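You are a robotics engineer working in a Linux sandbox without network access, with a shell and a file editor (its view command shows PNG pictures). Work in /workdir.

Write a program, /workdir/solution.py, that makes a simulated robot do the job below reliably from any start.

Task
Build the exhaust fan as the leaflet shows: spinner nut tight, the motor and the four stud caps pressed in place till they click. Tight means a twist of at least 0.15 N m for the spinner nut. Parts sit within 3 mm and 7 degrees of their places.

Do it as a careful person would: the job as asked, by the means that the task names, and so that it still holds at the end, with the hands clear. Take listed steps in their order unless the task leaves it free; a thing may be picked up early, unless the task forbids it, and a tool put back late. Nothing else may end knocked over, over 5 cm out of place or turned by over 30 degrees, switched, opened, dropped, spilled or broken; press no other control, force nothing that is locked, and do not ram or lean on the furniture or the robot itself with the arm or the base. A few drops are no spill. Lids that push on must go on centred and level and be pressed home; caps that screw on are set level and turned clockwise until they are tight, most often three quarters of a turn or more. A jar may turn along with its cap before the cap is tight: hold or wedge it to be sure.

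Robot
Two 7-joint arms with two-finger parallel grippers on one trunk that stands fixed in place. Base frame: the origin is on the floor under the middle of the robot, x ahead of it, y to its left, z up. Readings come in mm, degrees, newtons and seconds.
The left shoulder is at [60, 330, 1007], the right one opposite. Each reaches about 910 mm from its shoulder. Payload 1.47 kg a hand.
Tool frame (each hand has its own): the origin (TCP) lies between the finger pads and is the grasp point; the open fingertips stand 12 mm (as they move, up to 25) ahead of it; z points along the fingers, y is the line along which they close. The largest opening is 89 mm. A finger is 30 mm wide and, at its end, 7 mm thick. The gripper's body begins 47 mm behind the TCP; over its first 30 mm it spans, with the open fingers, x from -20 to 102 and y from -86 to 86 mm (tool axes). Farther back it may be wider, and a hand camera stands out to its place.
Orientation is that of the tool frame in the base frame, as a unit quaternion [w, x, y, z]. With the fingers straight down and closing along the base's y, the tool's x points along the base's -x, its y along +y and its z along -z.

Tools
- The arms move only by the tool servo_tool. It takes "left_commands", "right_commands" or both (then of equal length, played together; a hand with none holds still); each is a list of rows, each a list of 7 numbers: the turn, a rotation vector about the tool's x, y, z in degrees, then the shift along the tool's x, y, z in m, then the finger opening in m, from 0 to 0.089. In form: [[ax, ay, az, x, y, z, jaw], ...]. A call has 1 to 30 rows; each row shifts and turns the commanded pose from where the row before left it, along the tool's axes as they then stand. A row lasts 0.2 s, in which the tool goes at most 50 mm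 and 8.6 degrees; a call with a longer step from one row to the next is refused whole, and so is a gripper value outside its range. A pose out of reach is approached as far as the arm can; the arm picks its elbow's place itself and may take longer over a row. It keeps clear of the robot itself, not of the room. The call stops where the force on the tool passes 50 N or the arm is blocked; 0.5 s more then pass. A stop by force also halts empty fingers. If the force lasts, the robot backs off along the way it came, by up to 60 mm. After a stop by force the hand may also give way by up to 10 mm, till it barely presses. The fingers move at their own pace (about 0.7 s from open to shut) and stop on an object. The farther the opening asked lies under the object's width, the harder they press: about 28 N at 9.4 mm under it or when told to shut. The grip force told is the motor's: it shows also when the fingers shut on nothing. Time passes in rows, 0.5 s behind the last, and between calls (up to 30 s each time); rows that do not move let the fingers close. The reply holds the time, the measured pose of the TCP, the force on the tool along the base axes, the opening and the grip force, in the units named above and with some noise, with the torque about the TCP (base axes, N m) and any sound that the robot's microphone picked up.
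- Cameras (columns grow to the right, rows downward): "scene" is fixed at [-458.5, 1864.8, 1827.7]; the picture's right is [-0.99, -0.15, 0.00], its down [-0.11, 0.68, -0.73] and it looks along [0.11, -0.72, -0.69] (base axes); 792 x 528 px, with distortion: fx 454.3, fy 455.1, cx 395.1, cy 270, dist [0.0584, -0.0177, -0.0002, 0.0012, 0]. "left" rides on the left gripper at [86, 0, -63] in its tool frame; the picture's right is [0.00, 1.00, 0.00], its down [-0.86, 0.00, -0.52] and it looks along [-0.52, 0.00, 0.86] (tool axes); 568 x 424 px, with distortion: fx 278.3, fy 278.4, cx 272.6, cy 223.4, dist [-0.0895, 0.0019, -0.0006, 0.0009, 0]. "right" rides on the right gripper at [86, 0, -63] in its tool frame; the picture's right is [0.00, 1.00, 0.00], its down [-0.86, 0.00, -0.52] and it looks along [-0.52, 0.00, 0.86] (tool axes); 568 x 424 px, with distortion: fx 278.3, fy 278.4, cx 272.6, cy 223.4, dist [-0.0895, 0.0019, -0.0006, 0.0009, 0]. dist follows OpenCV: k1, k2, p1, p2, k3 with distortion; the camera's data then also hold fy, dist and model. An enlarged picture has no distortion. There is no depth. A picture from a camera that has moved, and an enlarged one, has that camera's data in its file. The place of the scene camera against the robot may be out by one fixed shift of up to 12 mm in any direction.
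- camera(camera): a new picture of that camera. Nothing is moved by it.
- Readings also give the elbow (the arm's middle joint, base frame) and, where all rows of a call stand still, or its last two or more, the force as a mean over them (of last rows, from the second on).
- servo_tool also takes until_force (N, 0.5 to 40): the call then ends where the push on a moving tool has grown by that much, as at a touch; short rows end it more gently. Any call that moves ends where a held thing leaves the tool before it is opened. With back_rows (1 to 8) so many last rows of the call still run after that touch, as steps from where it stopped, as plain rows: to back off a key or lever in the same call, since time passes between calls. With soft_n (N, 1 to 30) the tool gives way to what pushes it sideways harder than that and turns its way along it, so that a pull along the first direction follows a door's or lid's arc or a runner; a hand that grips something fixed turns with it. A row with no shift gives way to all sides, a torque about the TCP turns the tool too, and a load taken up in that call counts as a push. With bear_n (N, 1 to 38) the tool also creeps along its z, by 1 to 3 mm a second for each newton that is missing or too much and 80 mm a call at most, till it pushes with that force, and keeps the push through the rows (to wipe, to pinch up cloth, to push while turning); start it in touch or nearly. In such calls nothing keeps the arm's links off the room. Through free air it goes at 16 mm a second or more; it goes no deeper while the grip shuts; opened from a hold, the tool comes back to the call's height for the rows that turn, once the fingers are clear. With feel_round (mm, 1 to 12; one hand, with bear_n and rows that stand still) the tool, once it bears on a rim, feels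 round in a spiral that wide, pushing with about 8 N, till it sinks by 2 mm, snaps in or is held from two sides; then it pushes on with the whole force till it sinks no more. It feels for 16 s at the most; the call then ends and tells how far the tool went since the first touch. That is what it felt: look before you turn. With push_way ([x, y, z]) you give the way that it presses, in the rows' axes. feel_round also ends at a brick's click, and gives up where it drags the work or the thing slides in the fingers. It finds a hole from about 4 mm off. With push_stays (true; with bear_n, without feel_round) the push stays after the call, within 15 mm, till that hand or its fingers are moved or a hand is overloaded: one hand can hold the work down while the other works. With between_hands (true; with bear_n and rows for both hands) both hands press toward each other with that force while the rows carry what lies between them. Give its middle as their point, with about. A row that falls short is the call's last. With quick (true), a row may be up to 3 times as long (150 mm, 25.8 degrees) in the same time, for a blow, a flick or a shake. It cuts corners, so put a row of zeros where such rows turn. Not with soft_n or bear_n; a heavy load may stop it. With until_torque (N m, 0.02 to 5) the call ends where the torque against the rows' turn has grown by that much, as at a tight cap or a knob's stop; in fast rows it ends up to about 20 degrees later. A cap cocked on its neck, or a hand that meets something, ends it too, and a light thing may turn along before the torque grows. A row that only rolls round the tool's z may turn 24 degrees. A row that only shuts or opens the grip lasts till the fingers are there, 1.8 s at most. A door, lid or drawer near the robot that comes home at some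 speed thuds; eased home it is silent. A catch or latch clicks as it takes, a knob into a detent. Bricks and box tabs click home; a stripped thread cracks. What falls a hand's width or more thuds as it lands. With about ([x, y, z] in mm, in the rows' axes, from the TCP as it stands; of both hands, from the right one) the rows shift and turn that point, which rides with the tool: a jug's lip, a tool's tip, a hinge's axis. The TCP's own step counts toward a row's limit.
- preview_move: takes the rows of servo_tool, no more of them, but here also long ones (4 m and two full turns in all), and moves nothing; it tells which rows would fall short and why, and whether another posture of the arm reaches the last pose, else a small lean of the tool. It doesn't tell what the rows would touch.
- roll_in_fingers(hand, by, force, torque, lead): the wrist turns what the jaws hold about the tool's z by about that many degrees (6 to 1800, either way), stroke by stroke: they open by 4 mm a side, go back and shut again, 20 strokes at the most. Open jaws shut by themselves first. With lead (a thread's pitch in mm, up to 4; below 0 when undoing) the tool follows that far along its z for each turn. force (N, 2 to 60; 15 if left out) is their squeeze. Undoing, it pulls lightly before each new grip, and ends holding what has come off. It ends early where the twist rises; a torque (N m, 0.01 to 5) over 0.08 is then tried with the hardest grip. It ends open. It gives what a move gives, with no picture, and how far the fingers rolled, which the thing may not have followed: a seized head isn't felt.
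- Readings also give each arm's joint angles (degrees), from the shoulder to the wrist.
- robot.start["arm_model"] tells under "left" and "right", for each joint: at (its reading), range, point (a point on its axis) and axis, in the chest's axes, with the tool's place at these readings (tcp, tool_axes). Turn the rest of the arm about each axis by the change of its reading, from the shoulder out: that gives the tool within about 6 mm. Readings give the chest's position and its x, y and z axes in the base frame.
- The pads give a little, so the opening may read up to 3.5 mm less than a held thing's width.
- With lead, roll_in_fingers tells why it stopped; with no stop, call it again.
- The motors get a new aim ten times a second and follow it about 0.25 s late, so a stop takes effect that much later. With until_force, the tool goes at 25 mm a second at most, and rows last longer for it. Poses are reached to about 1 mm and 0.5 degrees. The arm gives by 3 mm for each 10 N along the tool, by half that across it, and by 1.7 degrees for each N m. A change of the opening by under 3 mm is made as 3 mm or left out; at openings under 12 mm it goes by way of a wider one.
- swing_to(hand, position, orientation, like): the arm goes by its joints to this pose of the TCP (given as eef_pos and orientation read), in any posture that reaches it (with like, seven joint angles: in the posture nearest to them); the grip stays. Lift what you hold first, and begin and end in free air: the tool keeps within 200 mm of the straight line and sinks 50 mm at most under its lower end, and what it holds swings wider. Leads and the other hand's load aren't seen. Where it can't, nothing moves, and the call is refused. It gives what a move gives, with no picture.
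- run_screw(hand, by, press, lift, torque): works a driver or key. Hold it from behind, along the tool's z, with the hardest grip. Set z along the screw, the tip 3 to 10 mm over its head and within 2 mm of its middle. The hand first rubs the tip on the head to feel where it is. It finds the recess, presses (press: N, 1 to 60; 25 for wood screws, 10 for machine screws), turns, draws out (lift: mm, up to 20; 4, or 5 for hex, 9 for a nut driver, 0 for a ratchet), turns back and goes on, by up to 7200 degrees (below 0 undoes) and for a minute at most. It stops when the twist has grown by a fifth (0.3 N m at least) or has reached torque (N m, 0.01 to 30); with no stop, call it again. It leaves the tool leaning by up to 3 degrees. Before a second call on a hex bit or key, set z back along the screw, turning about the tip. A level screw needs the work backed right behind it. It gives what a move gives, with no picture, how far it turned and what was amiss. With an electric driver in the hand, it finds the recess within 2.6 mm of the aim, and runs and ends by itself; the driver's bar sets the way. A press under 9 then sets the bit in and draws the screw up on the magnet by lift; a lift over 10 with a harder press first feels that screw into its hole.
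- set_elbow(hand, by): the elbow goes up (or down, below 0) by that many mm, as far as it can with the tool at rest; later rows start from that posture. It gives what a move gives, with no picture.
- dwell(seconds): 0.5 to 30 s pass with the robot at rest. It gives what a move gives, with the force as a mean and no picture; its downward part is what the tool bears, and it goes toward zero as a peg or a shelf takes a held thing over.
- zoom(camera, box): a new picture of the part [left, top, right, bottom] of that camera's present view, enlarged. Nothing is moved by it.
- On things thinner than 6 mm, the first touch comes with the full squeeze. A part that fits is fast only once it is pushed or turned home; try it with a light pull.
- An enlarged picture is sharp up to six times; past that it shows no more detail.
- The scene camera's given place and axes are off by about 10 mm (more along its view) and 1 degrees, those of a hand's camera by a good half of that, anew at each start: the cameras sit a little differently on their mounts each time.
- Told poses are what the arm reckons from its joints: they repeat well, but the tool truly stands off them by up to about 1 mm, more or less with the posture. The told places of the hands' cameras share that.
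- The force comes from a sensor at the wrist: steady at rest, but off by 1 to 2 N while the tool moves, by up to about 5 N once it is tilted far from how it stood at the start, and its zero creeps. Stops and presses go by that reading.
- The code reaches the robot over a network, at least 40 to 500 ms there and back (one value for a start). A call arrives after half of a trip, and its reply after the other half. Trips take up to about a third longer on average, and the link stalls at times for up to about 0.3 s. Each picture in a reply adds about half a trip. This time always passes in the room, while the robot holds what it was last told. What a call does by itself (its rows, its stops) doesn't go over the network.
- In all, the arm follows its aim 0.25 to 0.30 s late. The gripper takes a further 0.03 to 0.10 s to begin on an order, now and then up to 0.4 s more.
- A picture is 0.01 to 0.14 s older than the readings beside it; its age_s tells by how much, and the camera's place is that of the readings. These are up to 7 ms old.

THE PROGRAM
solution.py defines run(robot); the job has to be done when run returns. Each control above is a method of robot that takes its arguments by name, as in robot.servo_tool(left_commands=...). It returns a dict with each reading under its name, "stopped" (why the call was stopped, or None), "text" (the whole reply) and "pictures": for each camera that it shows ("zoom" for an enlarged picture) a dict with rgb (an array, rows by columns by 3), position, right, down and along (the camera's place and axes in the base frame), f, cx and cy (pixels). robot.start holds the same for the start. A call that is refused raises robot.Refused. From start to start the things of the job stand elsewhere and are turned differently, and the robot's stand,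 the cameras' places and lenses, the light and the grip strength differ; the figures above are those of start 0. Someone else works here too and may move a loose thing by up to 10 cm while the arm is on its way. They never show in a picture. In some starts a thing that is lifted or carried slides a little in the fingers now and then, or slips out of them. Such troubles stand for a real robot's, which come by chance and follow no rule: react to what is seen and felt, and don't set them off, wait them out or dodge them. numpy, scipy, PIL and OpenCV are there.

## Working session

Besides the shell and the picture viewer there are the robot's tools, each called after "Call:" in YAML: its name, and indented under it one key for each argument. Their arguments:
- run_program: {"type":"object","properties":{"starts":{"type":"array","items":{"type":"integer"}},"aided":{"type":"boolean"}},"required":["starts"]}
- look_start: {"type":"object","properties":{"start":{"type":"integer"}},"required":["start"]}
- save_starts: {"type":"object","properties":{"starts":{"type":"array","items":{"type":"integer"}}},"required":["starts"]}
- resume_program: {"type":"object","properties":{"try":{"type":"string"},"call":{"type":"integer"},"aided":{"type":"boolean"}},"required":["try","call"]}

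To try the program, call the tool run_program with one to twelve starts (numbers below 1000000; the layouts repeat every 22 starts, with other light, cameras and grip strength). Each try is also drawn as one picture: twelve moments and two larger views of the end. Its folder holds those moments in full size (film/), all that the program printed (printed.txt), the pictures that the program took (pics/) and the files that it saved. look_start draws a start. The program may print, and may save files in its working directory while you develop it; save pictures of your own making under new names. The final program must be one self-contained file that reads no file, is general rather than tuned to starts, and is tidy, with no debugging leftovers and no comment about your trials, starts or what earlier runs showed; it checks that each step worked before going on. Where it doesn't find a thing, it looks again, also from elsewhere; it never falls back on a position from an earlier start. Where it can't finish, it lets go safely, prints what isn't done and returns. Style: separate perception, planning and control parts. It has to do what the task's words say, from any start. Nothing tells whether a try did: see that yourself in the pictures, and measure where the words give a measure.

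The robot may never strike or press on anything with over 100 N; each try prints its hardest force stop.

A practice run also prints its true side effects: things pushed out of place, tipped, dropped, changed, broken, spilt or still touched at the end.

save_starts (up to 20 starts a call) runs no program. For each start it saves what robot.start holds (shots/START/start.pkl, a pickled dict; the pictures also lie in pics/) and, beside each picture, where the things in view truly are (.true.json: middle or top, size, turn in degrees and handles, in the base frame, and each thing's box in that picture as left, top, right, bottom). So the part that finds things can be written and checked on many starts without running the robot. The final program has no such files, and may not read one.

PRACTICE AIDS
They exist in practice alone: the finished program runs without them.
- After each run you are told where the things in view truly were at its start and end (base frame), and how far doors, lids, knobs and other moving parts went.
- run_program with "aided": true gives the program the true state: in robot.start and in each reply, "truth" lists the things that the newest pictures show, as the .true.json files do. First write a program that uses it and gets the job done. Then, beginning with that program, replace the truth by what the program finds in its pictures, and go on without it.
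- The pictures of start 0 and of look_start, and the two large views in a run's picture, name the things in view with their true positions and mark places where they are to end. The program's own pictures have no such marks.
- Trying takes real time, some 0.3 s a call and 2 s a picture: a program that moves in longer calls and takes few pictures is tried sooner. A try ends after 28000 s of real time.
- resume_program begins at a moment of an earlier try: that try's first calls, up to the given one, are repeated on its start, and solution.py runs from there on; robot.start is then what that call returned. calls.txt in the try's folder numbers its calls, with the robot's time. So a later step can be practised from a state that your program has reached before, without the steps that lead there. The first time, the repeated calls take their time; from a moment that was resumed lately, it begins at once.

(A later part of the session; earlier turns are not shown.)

```bash
cd /workdir; cat solution.py; wc -l src/*.py; cat dev/slips.py; cat dev/hook.py; cat /tmp/mk.sh; ls
```

```text
import sys; sys.path.insert(0,'/workdir/dev')
from slips import main
def run(robot): main(robot,dict(motor=1,hub=1,vane=.4,nut=1,guard=1,cap=1))
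   22 src/00_head.py
   74 src/10_geometry.py
   31 src/15_robot.py
  106 src/20_shapes.py
  169 src/25_parts.py
  327 src/30_fit.py
  219 src/35_scene.py
  162 src/40_survey.py
  294 src/50_plan.py
  179 src/60_control.py
  423 src/70_job.py
 2006 total
"""dev: whole builds in which parts are let go in mid-carry"""
from drops import *
def arm(B,rng,chance):
    D=Dropper(B); S=B.scene; done=set(); pick,let_go,recover=B.pick,B.let_go,B.recover; seen=Counter()
    def socket(): return next(s for s in SOCKETS if not S.occupant(s))
    def pick2(part,tr):
        pick(part,tr); s=socket()
        if s.name not in done and not tr.righting and (tr.side=='left' or rng.random()<.45):
            done.add(s.name)
            if rng.random()<chance.get(s.kind.name.split()[-1],0): D.left=rng.uniform(.1,1)*(flat_distance(part.position,tr.goal[:3,3])+110)
    def let_go2(): D.left=None; let_go()
    complete=B.complete
    def complete2(s):
        try: complete(s)
        except Setback as e:
            D.left=None
            if str(e).startswith(('no way','no loose')):
                seen[s.name]+=1
                if seen[s.name]>=2:
                    log('GAVEUP',s.name,e)
                    if s.kind is not CAP: raise KeyboardInterrupt
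                    p=Part(CAP,s.place); p.host,p.socket,p.checked,p.fast=S.frame,s,True,True
                    for q in S.loose(CAP)[:1]: S.parts.remove(q)
                    S.parts.append(p); return
            raise
    B.pick,B.let_go,B.complete=pick2,let_go2,complete2
def main(robot,chance,path=None,seed=0):
    if path: B=restore(robot,path); B.prepare=lambda h:None; real=B.survey; B.survey=lambda:setattr(B,'survey',real)
    else: B=Builder(Tap(robot))
    arm(B,np.random.default_rng(seed+int(abs(robot.start['left_eef_pos'][0]*977+robot.start['right_eef_pos'][1]*131))),chance)
    try:
        with suppress(KeyboardInterrupt): B.build()
        B.free_hands(); print('not done:',B.unfinished())
    finally: B.left.robot.save()
"""dev: logging hooks round the real code"""
import lib
from lib import *
np.set_printoptions(suppress=True,linewidth=200)
LOG=open('log.txt','w'); N=[0]; CALLS=[0]
def log(*a): print(*a,file=LOG,flush=True)
class Tap:
    def __init__(s,robot,first=0):
        s._r=robot; s.start=robot.start; s.Refused=robot.Refused; s.log=[('start',{},dict(robot.start))]; CALLS[0]=first
    def __getattr__(s,name):
        f=getattr(s._r,name)
        def call(**kw):
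            r=f(**kw); CALLS[0]+=1
            s.log.append((name,kw,{k:v for k,v in r.items() if name=='zoom' or k!='pictures'}))
            if name!='zoom':
                sd=kw.get('hand') or ('left' if 'left_commands' in kw else 'right'); rows=kw.get(sd+'_commands',[])
                T=pose(r[sd+'_eef_pos'],axes=Rotation.from_quat(np.roll(r[sd+'_orientation'],-1)).as_matrix())
                extra=[l for l in r['text'].split('\n') if l.strip() and not l.startswith(('left_','right_','clock','chest','left j','right j','stops so far'))]
                log(f"{CALLS[0]:4d} {r['clock']:6.1f} {sd[0]} {name[:5]}{len(rows):2d}",{k:v for k,v in kw.items() if 'comm' not in k and k!='hand'} or '',r[sd+'_eef_pos'],'h%.1f t%.1f'%(heading_of(T),180-lean_of(T)),'F',r[sd+'_wrist_force'],'M',r[sd+'_moment'],'g',r[sd+'_finger_gap'],' | '.join(dict.fromkeys(extra))[:300])
            return r
        return call
    def save(s): pickle.dump(s.log,open('rec.pkl','wb'))
NAMES={id(k.shape):k.name.split()[-1] for k in (FRAME,MOTOR,HUB,VANE,NUT,GUARD,CAP)}
def keep(v,bodies,hiding=(),label=''):
    Image.fromarray(overlay(v,bodies,hiding,k=1,label=f'{CALLS[0]} {label} '+' '.join('%.2f'%b.support for b in bodies))).save(f'o{CALLS[0]:04d}_{N[0]:03d}_{label}.jpg',quality=88); N[0]+=1
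_register,_refine=lib.register,lib.refine; DEPTH=[0]
def report(view,body,hiding,who):
    n=NAMES.get(id(body.shape),'?')
    log(f'       SEE {who} {n} {body.support:.2f}',body.pose[:3,3].round(2).tolist(),'yaw %.1f lean %.1f'%(yaw_of(body.pose),lean_of(body.pose)),'d',departure(body.pose,body.prior).round(1).tolist()); keep(view,[body],hiding,who+'_'+n)
def register(view,body,radius,variants=(np.eye(4),),hiding=()):
    DEPTH[0]+=1; r=_register(view,body,radius,variants,hiding); DEPTH[0]-=1
    report(view,r,hiding,sys._getframe(1).f_code.co_name.replace('sight_','')); return r
_identify=lib.identify
def identify(view,pixel,kinds,scene,fit):
    t=time.time(); m,p=_identify(view,pixel,kinds,scene,fit)
    log('       MERIT %.2f'%m,fit.__name__[4:],p.kind.name,p.position.round(0),'lean %.0f'%lean_of(p.pose),'%.0fs'%(time.time()-t))
    if m>.45: b=Body(p.shape,p.pose); b.support=m; keep(view,[b],label=fit.__name__[4:]+'_'+p.kind.name.split()[-1])
    return m,p
lib.register,lib.identify=register,identify
KINDS={'exhaust fan frame':FRAME,'blade hub':HUB,'orange fan vane':VANE,'wire guard':GUARD,'square motor':MOTOR,'spinner nut':NUT,'stud cap':CAP}
def truth_scene(scene,start):
    T=list({(t['name'],*t['centre']):t for f in glob.glob(f'/workdir/shots/{start}/pics/*.true.json') for t in json.load(open(f))['things']}.values()); scene.table=740.; rims=[]
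    for t in T:
        P=pose([*t['centre'][:2],744],t['yaw'])
        if t['name'] in KINDS:
            k=KINDS[t['name']]
            if k is VANE: P=P@pose([-24,0,0])
            if k is FRAME: P[2,3]=740
            scene.parts.append(Part(k,P))
        else:
            if 'tray' in t['name']: scene.chart.trays.append(np.float32(carry(P,oblong(t['size'][0]/2-2,t['size'][1]/2-2,0))[:,:2]))
    C=scene.chart.CELLS; scene.chart.bare[:]=(cKDTree(scene.obstacles()[:,:2]).query(C)[0]>4)&(C[...,0]>484)&np.array([[scene.chart.floor_at(c)==0 for c in r] for r in C])
def checkpoint(B,name):
    h=B.left; h.play([h.row()]); K=list(KINDS.values())
    d=dict(call=CALLS[0],hands=[(vars(h.mount),h.offset,h.opening,h.aim) for h in B.hands.values()],table=B.scene.table,chart=vars(B.scene.chart),
           parts=[(K.index(p.kind),p.local,None if p.host is None else B.scene.parts.index(p.host),None if p.socket is None else SOCKETS.index(p.socket),(p.checked,p.fast,p.efforts,p.faulty)) for p in B.scene.parts],
           start={k:B.left.robot.start[k] for k in ('pictures','arm_model')})
    pickle.dump(d,open(f'cp_{CALLS[0]}.pkl','wb')); log('CHECKPOINT',name,CALLS[0])
def restore(robot,path):
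    d=pickle.load(open(path,'rb')); robot.start.update(d['start']); tap=Tap(robot,d['call']); B=Builder(tap); K=list(KINDS.values())
    for h,(m,o,op,sa) in zip(B.hands.values(),d['hands']): vars(h.mount).update(m); h.offset,h.opening,h.aim=o,op,sa
    B.scene.table=d['table']; vars(B.scene.chart).update(d['chart']); B.scene.parts=[Part(K[p[0]],p[1]) for p in d['parts']]
    for p,(_,_,h,s,f) in zip(B.scene.parts,d['parts']):
        if h is not None: p.host=B.scene.parts[h]
        if s is not None: p.socket=SOCKETS[s]
        p.checked,p.fast,p.efforts,p.faulty=f
    return B
def _wrap(name,before=None,after=None):
    f=getattr(Builder,name)
    def g(self,*a):
        if before: before(self,*a)
        try: r=f(self,*a)
        except Setback as e: log('SETBACK in',name,e); raise
        if after: after(self,r,*a)
        return r
    setattr(Builder,name,g)
def _cp(B,socket):
    p=B.scene.occupant(socket)
    if not(p and p.checked): checkpoint(B,socket.name)
_wrap('complete',_cp); _wrap('survey',lambda B:checkpoint(B,'survey'),lambda B,r:log('SURVEYED table %.1f missing'%B.scene.table,[k.name for k in B.scene.missing()],'trays',len(B.scene.chart.trays)))
_wrap('inspect',None,lambda B,r,p:log('INSPECTED',p.kind.name,r if r is None else round(r,1)))
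_wrap('pick',lambda B,p,t:log('PICK',t.side,p.kind.name,p.position.round(0),'lean %.0f cost %.1f tilt %.0f width %.0f'%(lean_of(p.pose),t.cost,tilt_of(p.pose@t.hold),t.width),'RIGHTING to lean %.0f tilt %.0f'%(lean_of(t.goal),tilt_of(t.goal@t.hold)) if t.righting else ''))
_check=Load.check
def check(self):
    f=sys._getframe(1)
    if f.f_code.co_name=='insert':
        v=f.f_locals; h=self.hand; e=rotation(-UP*heading_of(h.pose))@(h.position-v['home'][:3,3])+v['nudge']*[1,-1,1]
        log('INSERT',v['socket'].name,'in' if e[2]<v['socket'].caught else 'MISS','ahead %.2f left %.2f up %.1f'%tuple(e),'heading %.0f'%heading_of(h.pose))
    _check(self)
Load.check=check
def main(robot):
    tap=Tap(robot)
    try: lib.run(tap)
    finally: tap.save()
def resume(robot,path,survey=False):
    B=restore(robot,path); B.prepare=lambda h:None; real=B.survey
    if not survey: B.survey=lambda:setattr(B,'survey',real)
    try: B.build(); B.free_hands(); print('not done:',B.unfinished())
    finally: B.left.robot.save()
def truth(B,names,side='left'):
    r=B.left.robot.zoom(camera=side,box=[0,0,568,424]); B.left.robot.log[-1]=('zoomT',{},r if False else dict(B.left.reply))
    return {t['name']:t for t in r.get('truth',[]) if t['name'] in names}
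def tshow(B,*names):
    T=truth(B,names); log('       TRUE',*[(n.split()[-1],t['centre'],t.get('yaw'),t.get('tilt')) for n,t in T.items()]); return T
cd /workdir; cat src/*.py > /tmp/full.py; python -m pyflakes /tmp/full.py 2>/dev/null; awk 'length>120{print FILENAME": "FNR}' src/*.py; wc -l /tmp/full.py
dev
pics
runs
shots
solution.py
src
start0
summ.py
```

```bash
cd /workdir; cat src/00_head.py src/10_geometry.py src/15_robot.py src/20_shapes.py src/25_parts.py
```

```text
"""Builds the exhaust fan of the leaflet with a two-armed robot.

The right hand fetches what the left cannot reach; the left hand fits the motor, hub,
five vanes, spinner nut, guard and four caps, in that order. Every pose is measured by
fitting a model of the part to enlarged pictures of the hand cameras, which are first
calibrated on the robot's own fingers.

Units: millimetres, degrees, newtons. Poses are 4 x 4 matrices in the base frame.
"""
from collections import Counter
from contextlib import suppress
from copy import copy
from dataclasses import dataclass
from functools import cached_property, lru_cache
from itertools import product

import cv2
import numpy as np
from scipy.linalg import block_diag
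from scipy.spatial import cKDTree
from scipy.spatial.transform import Rotation


# ======================================================================================
# Geometry
# ======================================================================================

UP = np.array([0.0, 0.0, 1.0])


def pose(position=(0, 0, 0), yaw=0.0, axes=None):
    matrix = np.eye(4)
    matrix[:3, :3] = rotation(UP * yaw) if axes is None else axes
    matrix[:3, 3] = position
    return matrix


def rotation(vector):
    return Rotation.from_rotvec(vector, degrees=True).as_matrix()


def rotation_vector(matrix):
    return Rotation.from_matrix(matrix[:3, :3]).as_rotvec(degrees=True)


def inverse(matrix):
    return pose(-matrix[:3, :3].T @ matrix[:3, 3], axes=matrix[:3, :3].T)


def carry(matrix, points):
    return np.asarray(points, float) @ matrix[:3, :3].T + matrix[:3, 3]


def shifted(matrix, by):
    return pose(matrix[:3, 3] + by, axes=matrix[:3, :3])


def yaw_of(matrix):
    return np.degrees(np.arctan2(matrix[1, 0] - matrix[0, 1], matrix[0, 0] + matrix[1, 1]))


def level(matrix):
    return pose(matrix[:3, 3], yaw_of(matrix))


def settled(matrix):
    """A pose without the slight lean that comes from measuring."""
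    return level(matrix) if lean_of(matrix) < 6 else matrix


def lean_of(matrix):
    return np.degrees(np.arccos(np.clip(matrix[2, 2], -1, 1)))


def wrap(angle, period=360.0):
    return (angle + period / 2) % period - period / 2


def direction(angle):
    return np.array([np.cos(np.radians(angle)), np.sin(np.radians(angle)), 0.0])


def bearing(vector):
    return np.degrees(np.arctan2(vector[1], vector[0]))


def unit(vectors):
    return vectors / np.maximum(np.linalg.norm(vectors, axis=-1, keepdims=True), 1e-12)


def flat_distance(a, b):
    return float(np.hypot(a[0] - b[0], a[1] - b[1]))


def nearby(points, centre, radius):
    return points[np.hypot(*(points[:, :2] - centre[:2]).T) < radius]


# ======================================================================================
# The robot's build
# ======================================================================================

SHOULDERS = {"left": np.array([60.0, 330.0, 1007.0]), "right": np.array([60.0, -330.0, 1007.0])}
ELBOW_UP = [0, 15, 0, 105, 0, 40, 0]
FULL_OPENING = 89.0
FINGER_HALF_WIDTH = 15.8
CAMERA_PITCH = 31.12
CAMERA_IN_TOOL = pose([86, 0, -63], axes=rotation([0, -CAMERA_PITCH, 0]) @ rotation([0, 0, 90]))


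def tip_reach(opening):
    """How far the fingertips stand ahead of the TCP; they swing on 55 mm links."""
    return np.sqrt(55 ** 2 - (opening / 2 - 9) ** 2) - 30


def attitude(heading, tilt=0.0):
    """Tool axes with the camera's side toward `heading` and the fingers tilted that way from straight down."""
    return rotation(UP * heading) @ rotation([0, -tilt, 0]) @ np.diag([1.0, -1.0, -1.0])


def heading_of(tool):
    return bearing(tool[:3, 1]) + 90


def tilt_of(tool):
    return 180 - lean_of(tool)


# ======================================================================================
# Perception: shapes
# ======================================================================================

class Loft:
    """A surface through rings of points, each counter-clockwise; it rises outside and sinks inside."""

    def __init__(self, rings, bottom=True, top=True):
        rings = np.asarray(rings, float)
        after = np.roll(rings, -1, axis=1)
        a, b, c, d = rings[:-1], after[:-1], after[1:], rings[1:]
        facing = unit(np.cross(c - a, d - b))
        triangles = [np.stack(t, axis=2).reshape(-1, 3, 3) for t in ((a, b, c), (a, c, d))]
        ends = []
        for ring, following, closed, sign, band in ((rings[0], after[0], bottom, -1, facing[0]),
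                                                    (rings[-1], after[-1], top, 1, facing[-1])):
            middle = np.broadcast_to(ring.mean(axis=0), ring.shape)
            normal = sign * unit(np.cross(ring - middle, following - middle).sum(axis=0))
            ends.append(np.broadcast_to(normal, ring.shape) if closed else band)
            if closed:
                triangles.append(np.stack([middle, ring, following], axis=1))
        bands = np.concatenate([ends[0][None], facing, ends[1][None]])
        self.triangles = np.concatenate(triangles)
        self.edges = np.concatenate([
            np.stack([rings, after, bands[:-1], bands[1:]], axis=2).reshape(-1, 4, 3),
            np.stack([a, d, np.roll(facing, 1, axis=1), facing], axis=2).reshape(-1, 4, 3)])

    def placed(self, matrix):
        self.triangles = carry(matrix, self.triangles)
        self.edges = np.concatenate([carry(matrix, self.edges[:, :2]),
                                     self.edges[:, 2:] @ matrix[:3, :3].T], axis=1)
        return self


class Shape:
    """Triangles that hide things, and points along the edges that can show in a picture.

    `blanks` are rough surfaces that hide and take up room but whose edges are not looked for.
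    """

    def __init__(self, lofts, spacing=1.0, blanks=(), dark=False):
        self.dark = dark
        self.triangles = np.concatenate([loft.triangles for loft in (*lofts, *blanks)])
        self.edges = np.concatenate([loft.edges for loft in lofts])
        start, end, first, second = self.edges.transpose(1, 0, 2)
        length = np.linalg.norm(end - start, axis=1)
        counts = np.diff(np.floor(np.r_[0, np.cumsum(length)] / spacing + 0.5)).astype(int)
        self.edge = np.repeat(np.arange(len(counts)), counts)
        self.share = np.concatenate([(np.arange(n) + 0.5) / n for n in counts if n])
        self.points = (start[self.edge] + (end - start)[self.edge] * self.share[:, None])
        self.tangents = unit(end - start)[self.edge]
        self.faces = first[self.edge], second[self.edge]
        self.sharp = (first * second).sum(axis=1)[self.edge] < np.cos(np.radians(33))
        self.corners = np.unique(self.triangles.reshape(-1, 3).round(1), axis=0)
        self.cloud = self.surface_cloud()

    def surface_cloud(self, spacing=2.5):
        clouds = [self.corners]
        for triangle in self.triangles:
            count = int(np.linalg.norm(triangle - np.roll(triangle, 1, axis=0), axis=1).max() / spacing) + 1
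            i, j = np.triu_indices(count + 1)
            clouds.append(np.c_[i, j - i, count - j] / count @ triangle)
        cloud = np.vstack(clouds)
        cloud = cloud[np.argsort(-cloud[:, 2], kind="stable")]
        return cloud[np.unique(np.round(cloud / spacing), axis=0, return_index=True)[1]]

    def shown(self, eye):
        """Indices of the edge points that lie on an outline or a crease as seen from `eye`."""
        first, second = (((eye - self.points) * normal).sum(axis=1) > 0 for normal in self.faces)
        return np.flatnonzero((first != second) | (self.sharp & first))

    def hides(self, eye, points):
        """Whether the shape stands between `eye` and each of the points."""
        a, b, c = (self.triangles - eye).transpose(1, 0, 2).astype(np.float32)
        sight = (points - eye).astype(np.float32)
        sides = [sight @ np.cross(p, q).T for p, q in ((a, b), (b, c), (c, a))]
        volume = (a * np.cross(b, c)).sum(axis=1)
        sides = [side * np.sign(volume) for side in sides]
        short = 1 - 0.4 / np.linalg.norm(sight, axis=1, keepdims=True)
        inside = (sides[0] > 0) & (sides[1] > 0) & (sides[2] > 0)
        return (inside & (np.abs(volume) < sum(sides) * short)).any(axis=1)


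def circle(radius, z, sides=36, turn=0.0):
    angles = np.radians(turn + np.arange(sides) * 360 / sides)
    return np.c_[radius * np.cos(angles), radius * np.sin(angles), np.full(sides, z)]


def oblong(half_x, half_y, z, corner=0.0):
    signs = ((1, 1), (-1, 1), (-1, -1), (1, -1))
    if not corner:
        return np.array([[sx * half_x, sy * half_y, z] for sx, sy in signs])
    return np.array([[sx * (half_x - corner), sy * (half_y - corner), z] + corner * direction(90 * i + step)
                     for i, (sx, sy) in enumerate(signs) for step in (0, 22.5, 45, 67.5, 90)])


def turned(profile, sides=36, turn=0.0, **ends):
    """A body of revolution from (radius, height) pairs."""
    return Loft([circle(radius, z, sides, turn) for radius, z in profile], **ends)


def boxed(profile, corner=0.0, **ends):
    """A square-cut body from (half length, half width, height) triples."""
    return Loft([oblong(x, y, z, corner) for x, y, z in profile], **ends)



def finger_shape():
    """One finger, with its origin in the middle of the gripping face's tip."""
    upright = pose(axes=rotation([-90, 0, 0]))

    def slab(half_width, corner, tip, length, inner, outer):
        faces = [(half_width, length / 2, inner), (half_width, length / 2, outer)]
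        return boxed(faces, corner).placed(pose([0, 0, tip - length / 2]) @ upright)

    return Shape([slab(14.6, 2.9, -1.05, 37.3, 0, 2), slab(15.8, 3.2, -0.2, 39.4, 2, 6.9),
                  slab(7.8, 5.0, -8.35, 45, 6.9, 13.85)], 0.7, dark=True,
                 blanks=[slab(15, 0, -39, 60, 3, 26), slab(12, 0, -50, 50, 26, 45)])


RING_RADIUS = 78.7


def frame_shape():
    open_ends = dict(bottom=False, top=False)
    lofts = [boxed([(96, 96, 1), (98, 98, 1), (98, 98, 26), (81, 81, 26)], 10, **open_ends),
             turned([(79.5, 43.75), (77.2, 43.75), (77.2, 0.5)], 48, **open_ends),
             boxed([(29.95, 29.95, 4), (29.95, 29.95, 12), (27.8, 27.8, 12), (26.3, 26.3, 10.3), (26.3, 26.3, 4)],
                   bottom=False)]
    for turn in (0, 90, 180, 270):
        lofts.append(turned([(3, 26), (3, 36.6), (0.8, 39)], 16).placed(pose(yaw=turn) @ pose([77, 77, 0])))
        lofts.append(boxed([(24, 7.95, 0.5), (24, 7.95, 3.55)]).placed(pose(yaw=turn) @ pose([54, 0, 0])))
    return Shape(lofts, 1.5, blanks=[turned([(80.2, 26), (80.2, 43.6), (79.5, 43.6)], 24, **open_ends)])


def motor_shape():
    return Shape([boxed([(26, 26, 0), (26, 26, 18.5), (24.5, 24.5, 20)]),
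                  turned([(22, 20), (22, 22.5), (20.5, 24)]), turned([(6, 24), (6, 25)], 16),
                  turned([(2.95, 25), (2.95, 55), (2, 56)], 16)], 0.8)


def hub_shape():
    tabs = [boxed([(4, 1.72, 4), (4, 1.72, 15.15), (2.93, 0.63, 16.3)]).placed(pose(yaw=turn) @ pose([20, 0, 0]))
            for turn in range(0, 360, 72)]
    return Shape([turned([(28, 0.6), (28, 4)], 48),
                  turned([(8, 4), (8, 22), (3.25, 22), (3.25, 4)], 24, top=False), *tabs], 0.6)


def vane_shape():
    high = np.array([(7, 5, 13.8), (13.75, 7.9, 15.45), (25.65, 17.85, 17.85), (39.9, 25, 18),
                     (48.15, 23, 17.25), (52.15, 15.05, 14.7), (54, 7.1, 12.2)])
    low = high * [1, -1, -1] + UP * 19.8
    return Shape([boxed([(4.17, 1.89, 0), (7.5, 5.3, 0), (7.5, 5.3, 18), (4.17, 1.89, 18), (4.17, 1.89, 0)],
                        bottom=False, top=False),
                  Loft([[a, b, b - UP * 1.75, a - UP * 1.75] for a, b in zip(high, low)], bottom=False)], 0.6)


def nut_shape():
    return Shape([turned([(24, 0.1), (24, 3.55)], 48), turned([(13.65, 3.55), (13.65, 15.9), (11.6, 18)])],
                 0.7, dark=True)


def knob_lofts():
    return [turned([(19, 47), (19, 49)]), turned([(14, 49), (14, 61.8), (12, 64)])]


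def guard_shape():
    lofts = knob_lofts()
    for turn in (45, 135, 225, 315):
        lofts.append(boxed([(17.15, 8.4, 0), (17.15, 8.4, 0.8)], 4.7).placed(pose(yaw=turn) @ pose([100.9, 0, 0])))
        lofts.append(turned([(3.62, 0.82), (3.6, 0.82), (3.6, 0.81)], 20, bottom=False, top=False)
                     .placed(pose(yaw=turn) @ pose([108.9, 0, 0])))
    return Shape(lofts, 0.8, blanks=[turned([(86, 0), (86, 24), (81.5, 46.5), (19, 46.5)], 24, bottom=False)])


def cap_shape():
    return Shape([turned([(8, 0), (8, 13), (6, 15)])], 0.4, dark=True)


@dataclass(frozen=True)
class Grip:
    """A way to hold a part, in the part's frame."""

    width: float
    floor: float                # the height of the fingers' lowest point
    turns: tuple = (0,)         # headings of the tool
    centre: float = 0.0         # where the fingertips stand along the part's x
    steepest: int = 40          # the most that the fingers may be tilted
    flaw: float = 0.0           # how much less sure it is than the part's best grip


@dataclass(frozen=True)
class Pinch:
    """Two opposite faces by which a part can be taken from any side, in the part's frame."""

    width: float
    middle: tuple
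    turn: tuple = (0, 0, 0)     # the rotation vector that takes y to the line between the faces


@dataclass(frozen=True, eq=False)
class Kind:
    name: str
    shape: Shape
    colour: tuple
    symmetry: int               # the turn after which it looks the same; 0 if it is round
    grips: tuple = ()
    pinches: tuple = ()
    leans: tuple = tuple(range(0, 181, 15))     # how it may come to lie after a fall
    rest: tuple = (np.eye(4),)  # how it settles on bare table, from upright

    @property
    def height(self):
        return self.shape.corners[:, 2].max()

    @property
    def alike(self):
        """Turns about its axis that change nothing."""
        return [pose(yaw=turn) for turn in range(0, 360, self.symmetry or 15)]


# Colours are ranges of warmth against the table's.
BLUE, GREY, CREAM, WOOD, ORANGE = (-1.3, -0.67), (-0.67, -0.36), (-0.4, -0.15), (-0.17, 0.2), (0.25, 3.0)

FINGER = finger_shape()
KNOB = Shape(knob_lofts())
FRAME = Kind("frame", frame_shape(), CREAM, 90)
MOTOR = Kind("motor", motor_shape(), GREY, 90, (Grip(52, 3), Grip(52, 8, flaw=0.5)), (Pinch(52, (0, 0, 10)),))
HUB = Kind("hub", hub_shape(), GREY, 72,
           (Grip(44.4, 5.5, (90, 270), 1.8, 10), Grip(46.7, 5.5, (0, 180), 5.8, flaw=0.7)),
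           tuple(Pinch(56, (0, 0, 2.3), (0, 0, turn)) for turn in (0, 12, 24)))
VANE = Kind("vane", vane_shape(), ORANGE, 360,
            tuple(Grip(10.6, floor, (0, 180), centre, flaw=floor / 8 - (centre + 9.5) / 3)
                  for floor in (3, 11) for centre in (-9.5, -13, -16.5)),
            (Pinch(10.6, (0, 0, 9)), Pinch(18, (0, 0, 9), (90, 0, 0)), Pinch(61.5, (23.3, 0, 9), (0, 0, 90)),
             Pinch(4.6, (47, 0, 9), (108, 0, 0))),
            tuple(range(0, 91, 15)),
            (pose([7.5, 5.3, 0], axes=rotation([-17.7, 11.5, 0])) @ pose([-7.5, -5.3, 0]),))
NUT = Kind("spinner nut", nut_shape(), GREY, 0, (Grip(27, 5),),
           (Pinch(27, (0, 0, 11)), Pinch(48, (0, 0, 1.8)), Pinch(18, (0, 0, 9), (90, 0, 0))))
GUARD = Kind("guard", guard_shape(), ORANGE, 90, (Grip(28, 50.5, (-30, -15, 0, 15, 30), steepest=30),),
             leans=(0, 8, 16, 24, 32))
CAP = Kind("stud cap", cap_shape(), GREY, 0,
           tuple(Grip(16, 2.5, centre=centre, flaw=centre / 20) for centre in (0, 5, 9)),
           (Pinch(16, (0, 0, 7)), Pinch(15, (0, 0, 7.5), (90, 0, 0))), (0, 90))


@dataclass(frozen=True, eq=False)
class Socket:
    """Where a part goes on its host; heights count from the part's final place."""

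    name: str
    kind: Kind
    host: Kind
    place: np.ndarray
    entry: float                # where the part first meets its host
    caught: float               # under which it can no longer miss its way
    release: float              # where the fingers let go
    steepest: int               # the most that the fingers may be tilted there
    thumb: Grip = None          # where the fingertips press the part home
    fastening: str = None       # "click" or "screw"


SOCKETS = [
    Socket("motor", MOTOR, FRAME, pose(UP * 4), 8, 5, 1.2, 10, Grip(16, 24, steepest=10), "click"),
    Socket("hub", HUB, MOTOR, pose(UP * 25), 31, 24, 0, 10, Grip(9, 22, steepest=0)),
    *(Socket(f"vane {k + 1}", VANE, HUB, pose(yaw=72 * k) @ pose([20, 0, 4]), 12.3, 8.8, 7.4, 0,
             Grip(0, 18, (0, 180), 4, 0)) for k in range(5)),
    Socket("spinner nut", NUT, HUB, pose(UP * 21), 10, 8, 3, 0, fastening="screw"),
    Socket("guard", GUARD, FRAME, pose(UP * 26), 18, 8, 0, 30, Grip(0, 64, steepest=20)),
    *(Socket(f"stud cap {k + 1}", CAP, FRAME, pose(yaw=90 * k) @ pose([77, 77, 27.5]), 11.5, 10, 7, 40,
             Grip(0, 15, steepest=35), "click") for k in range(4)),
]
```

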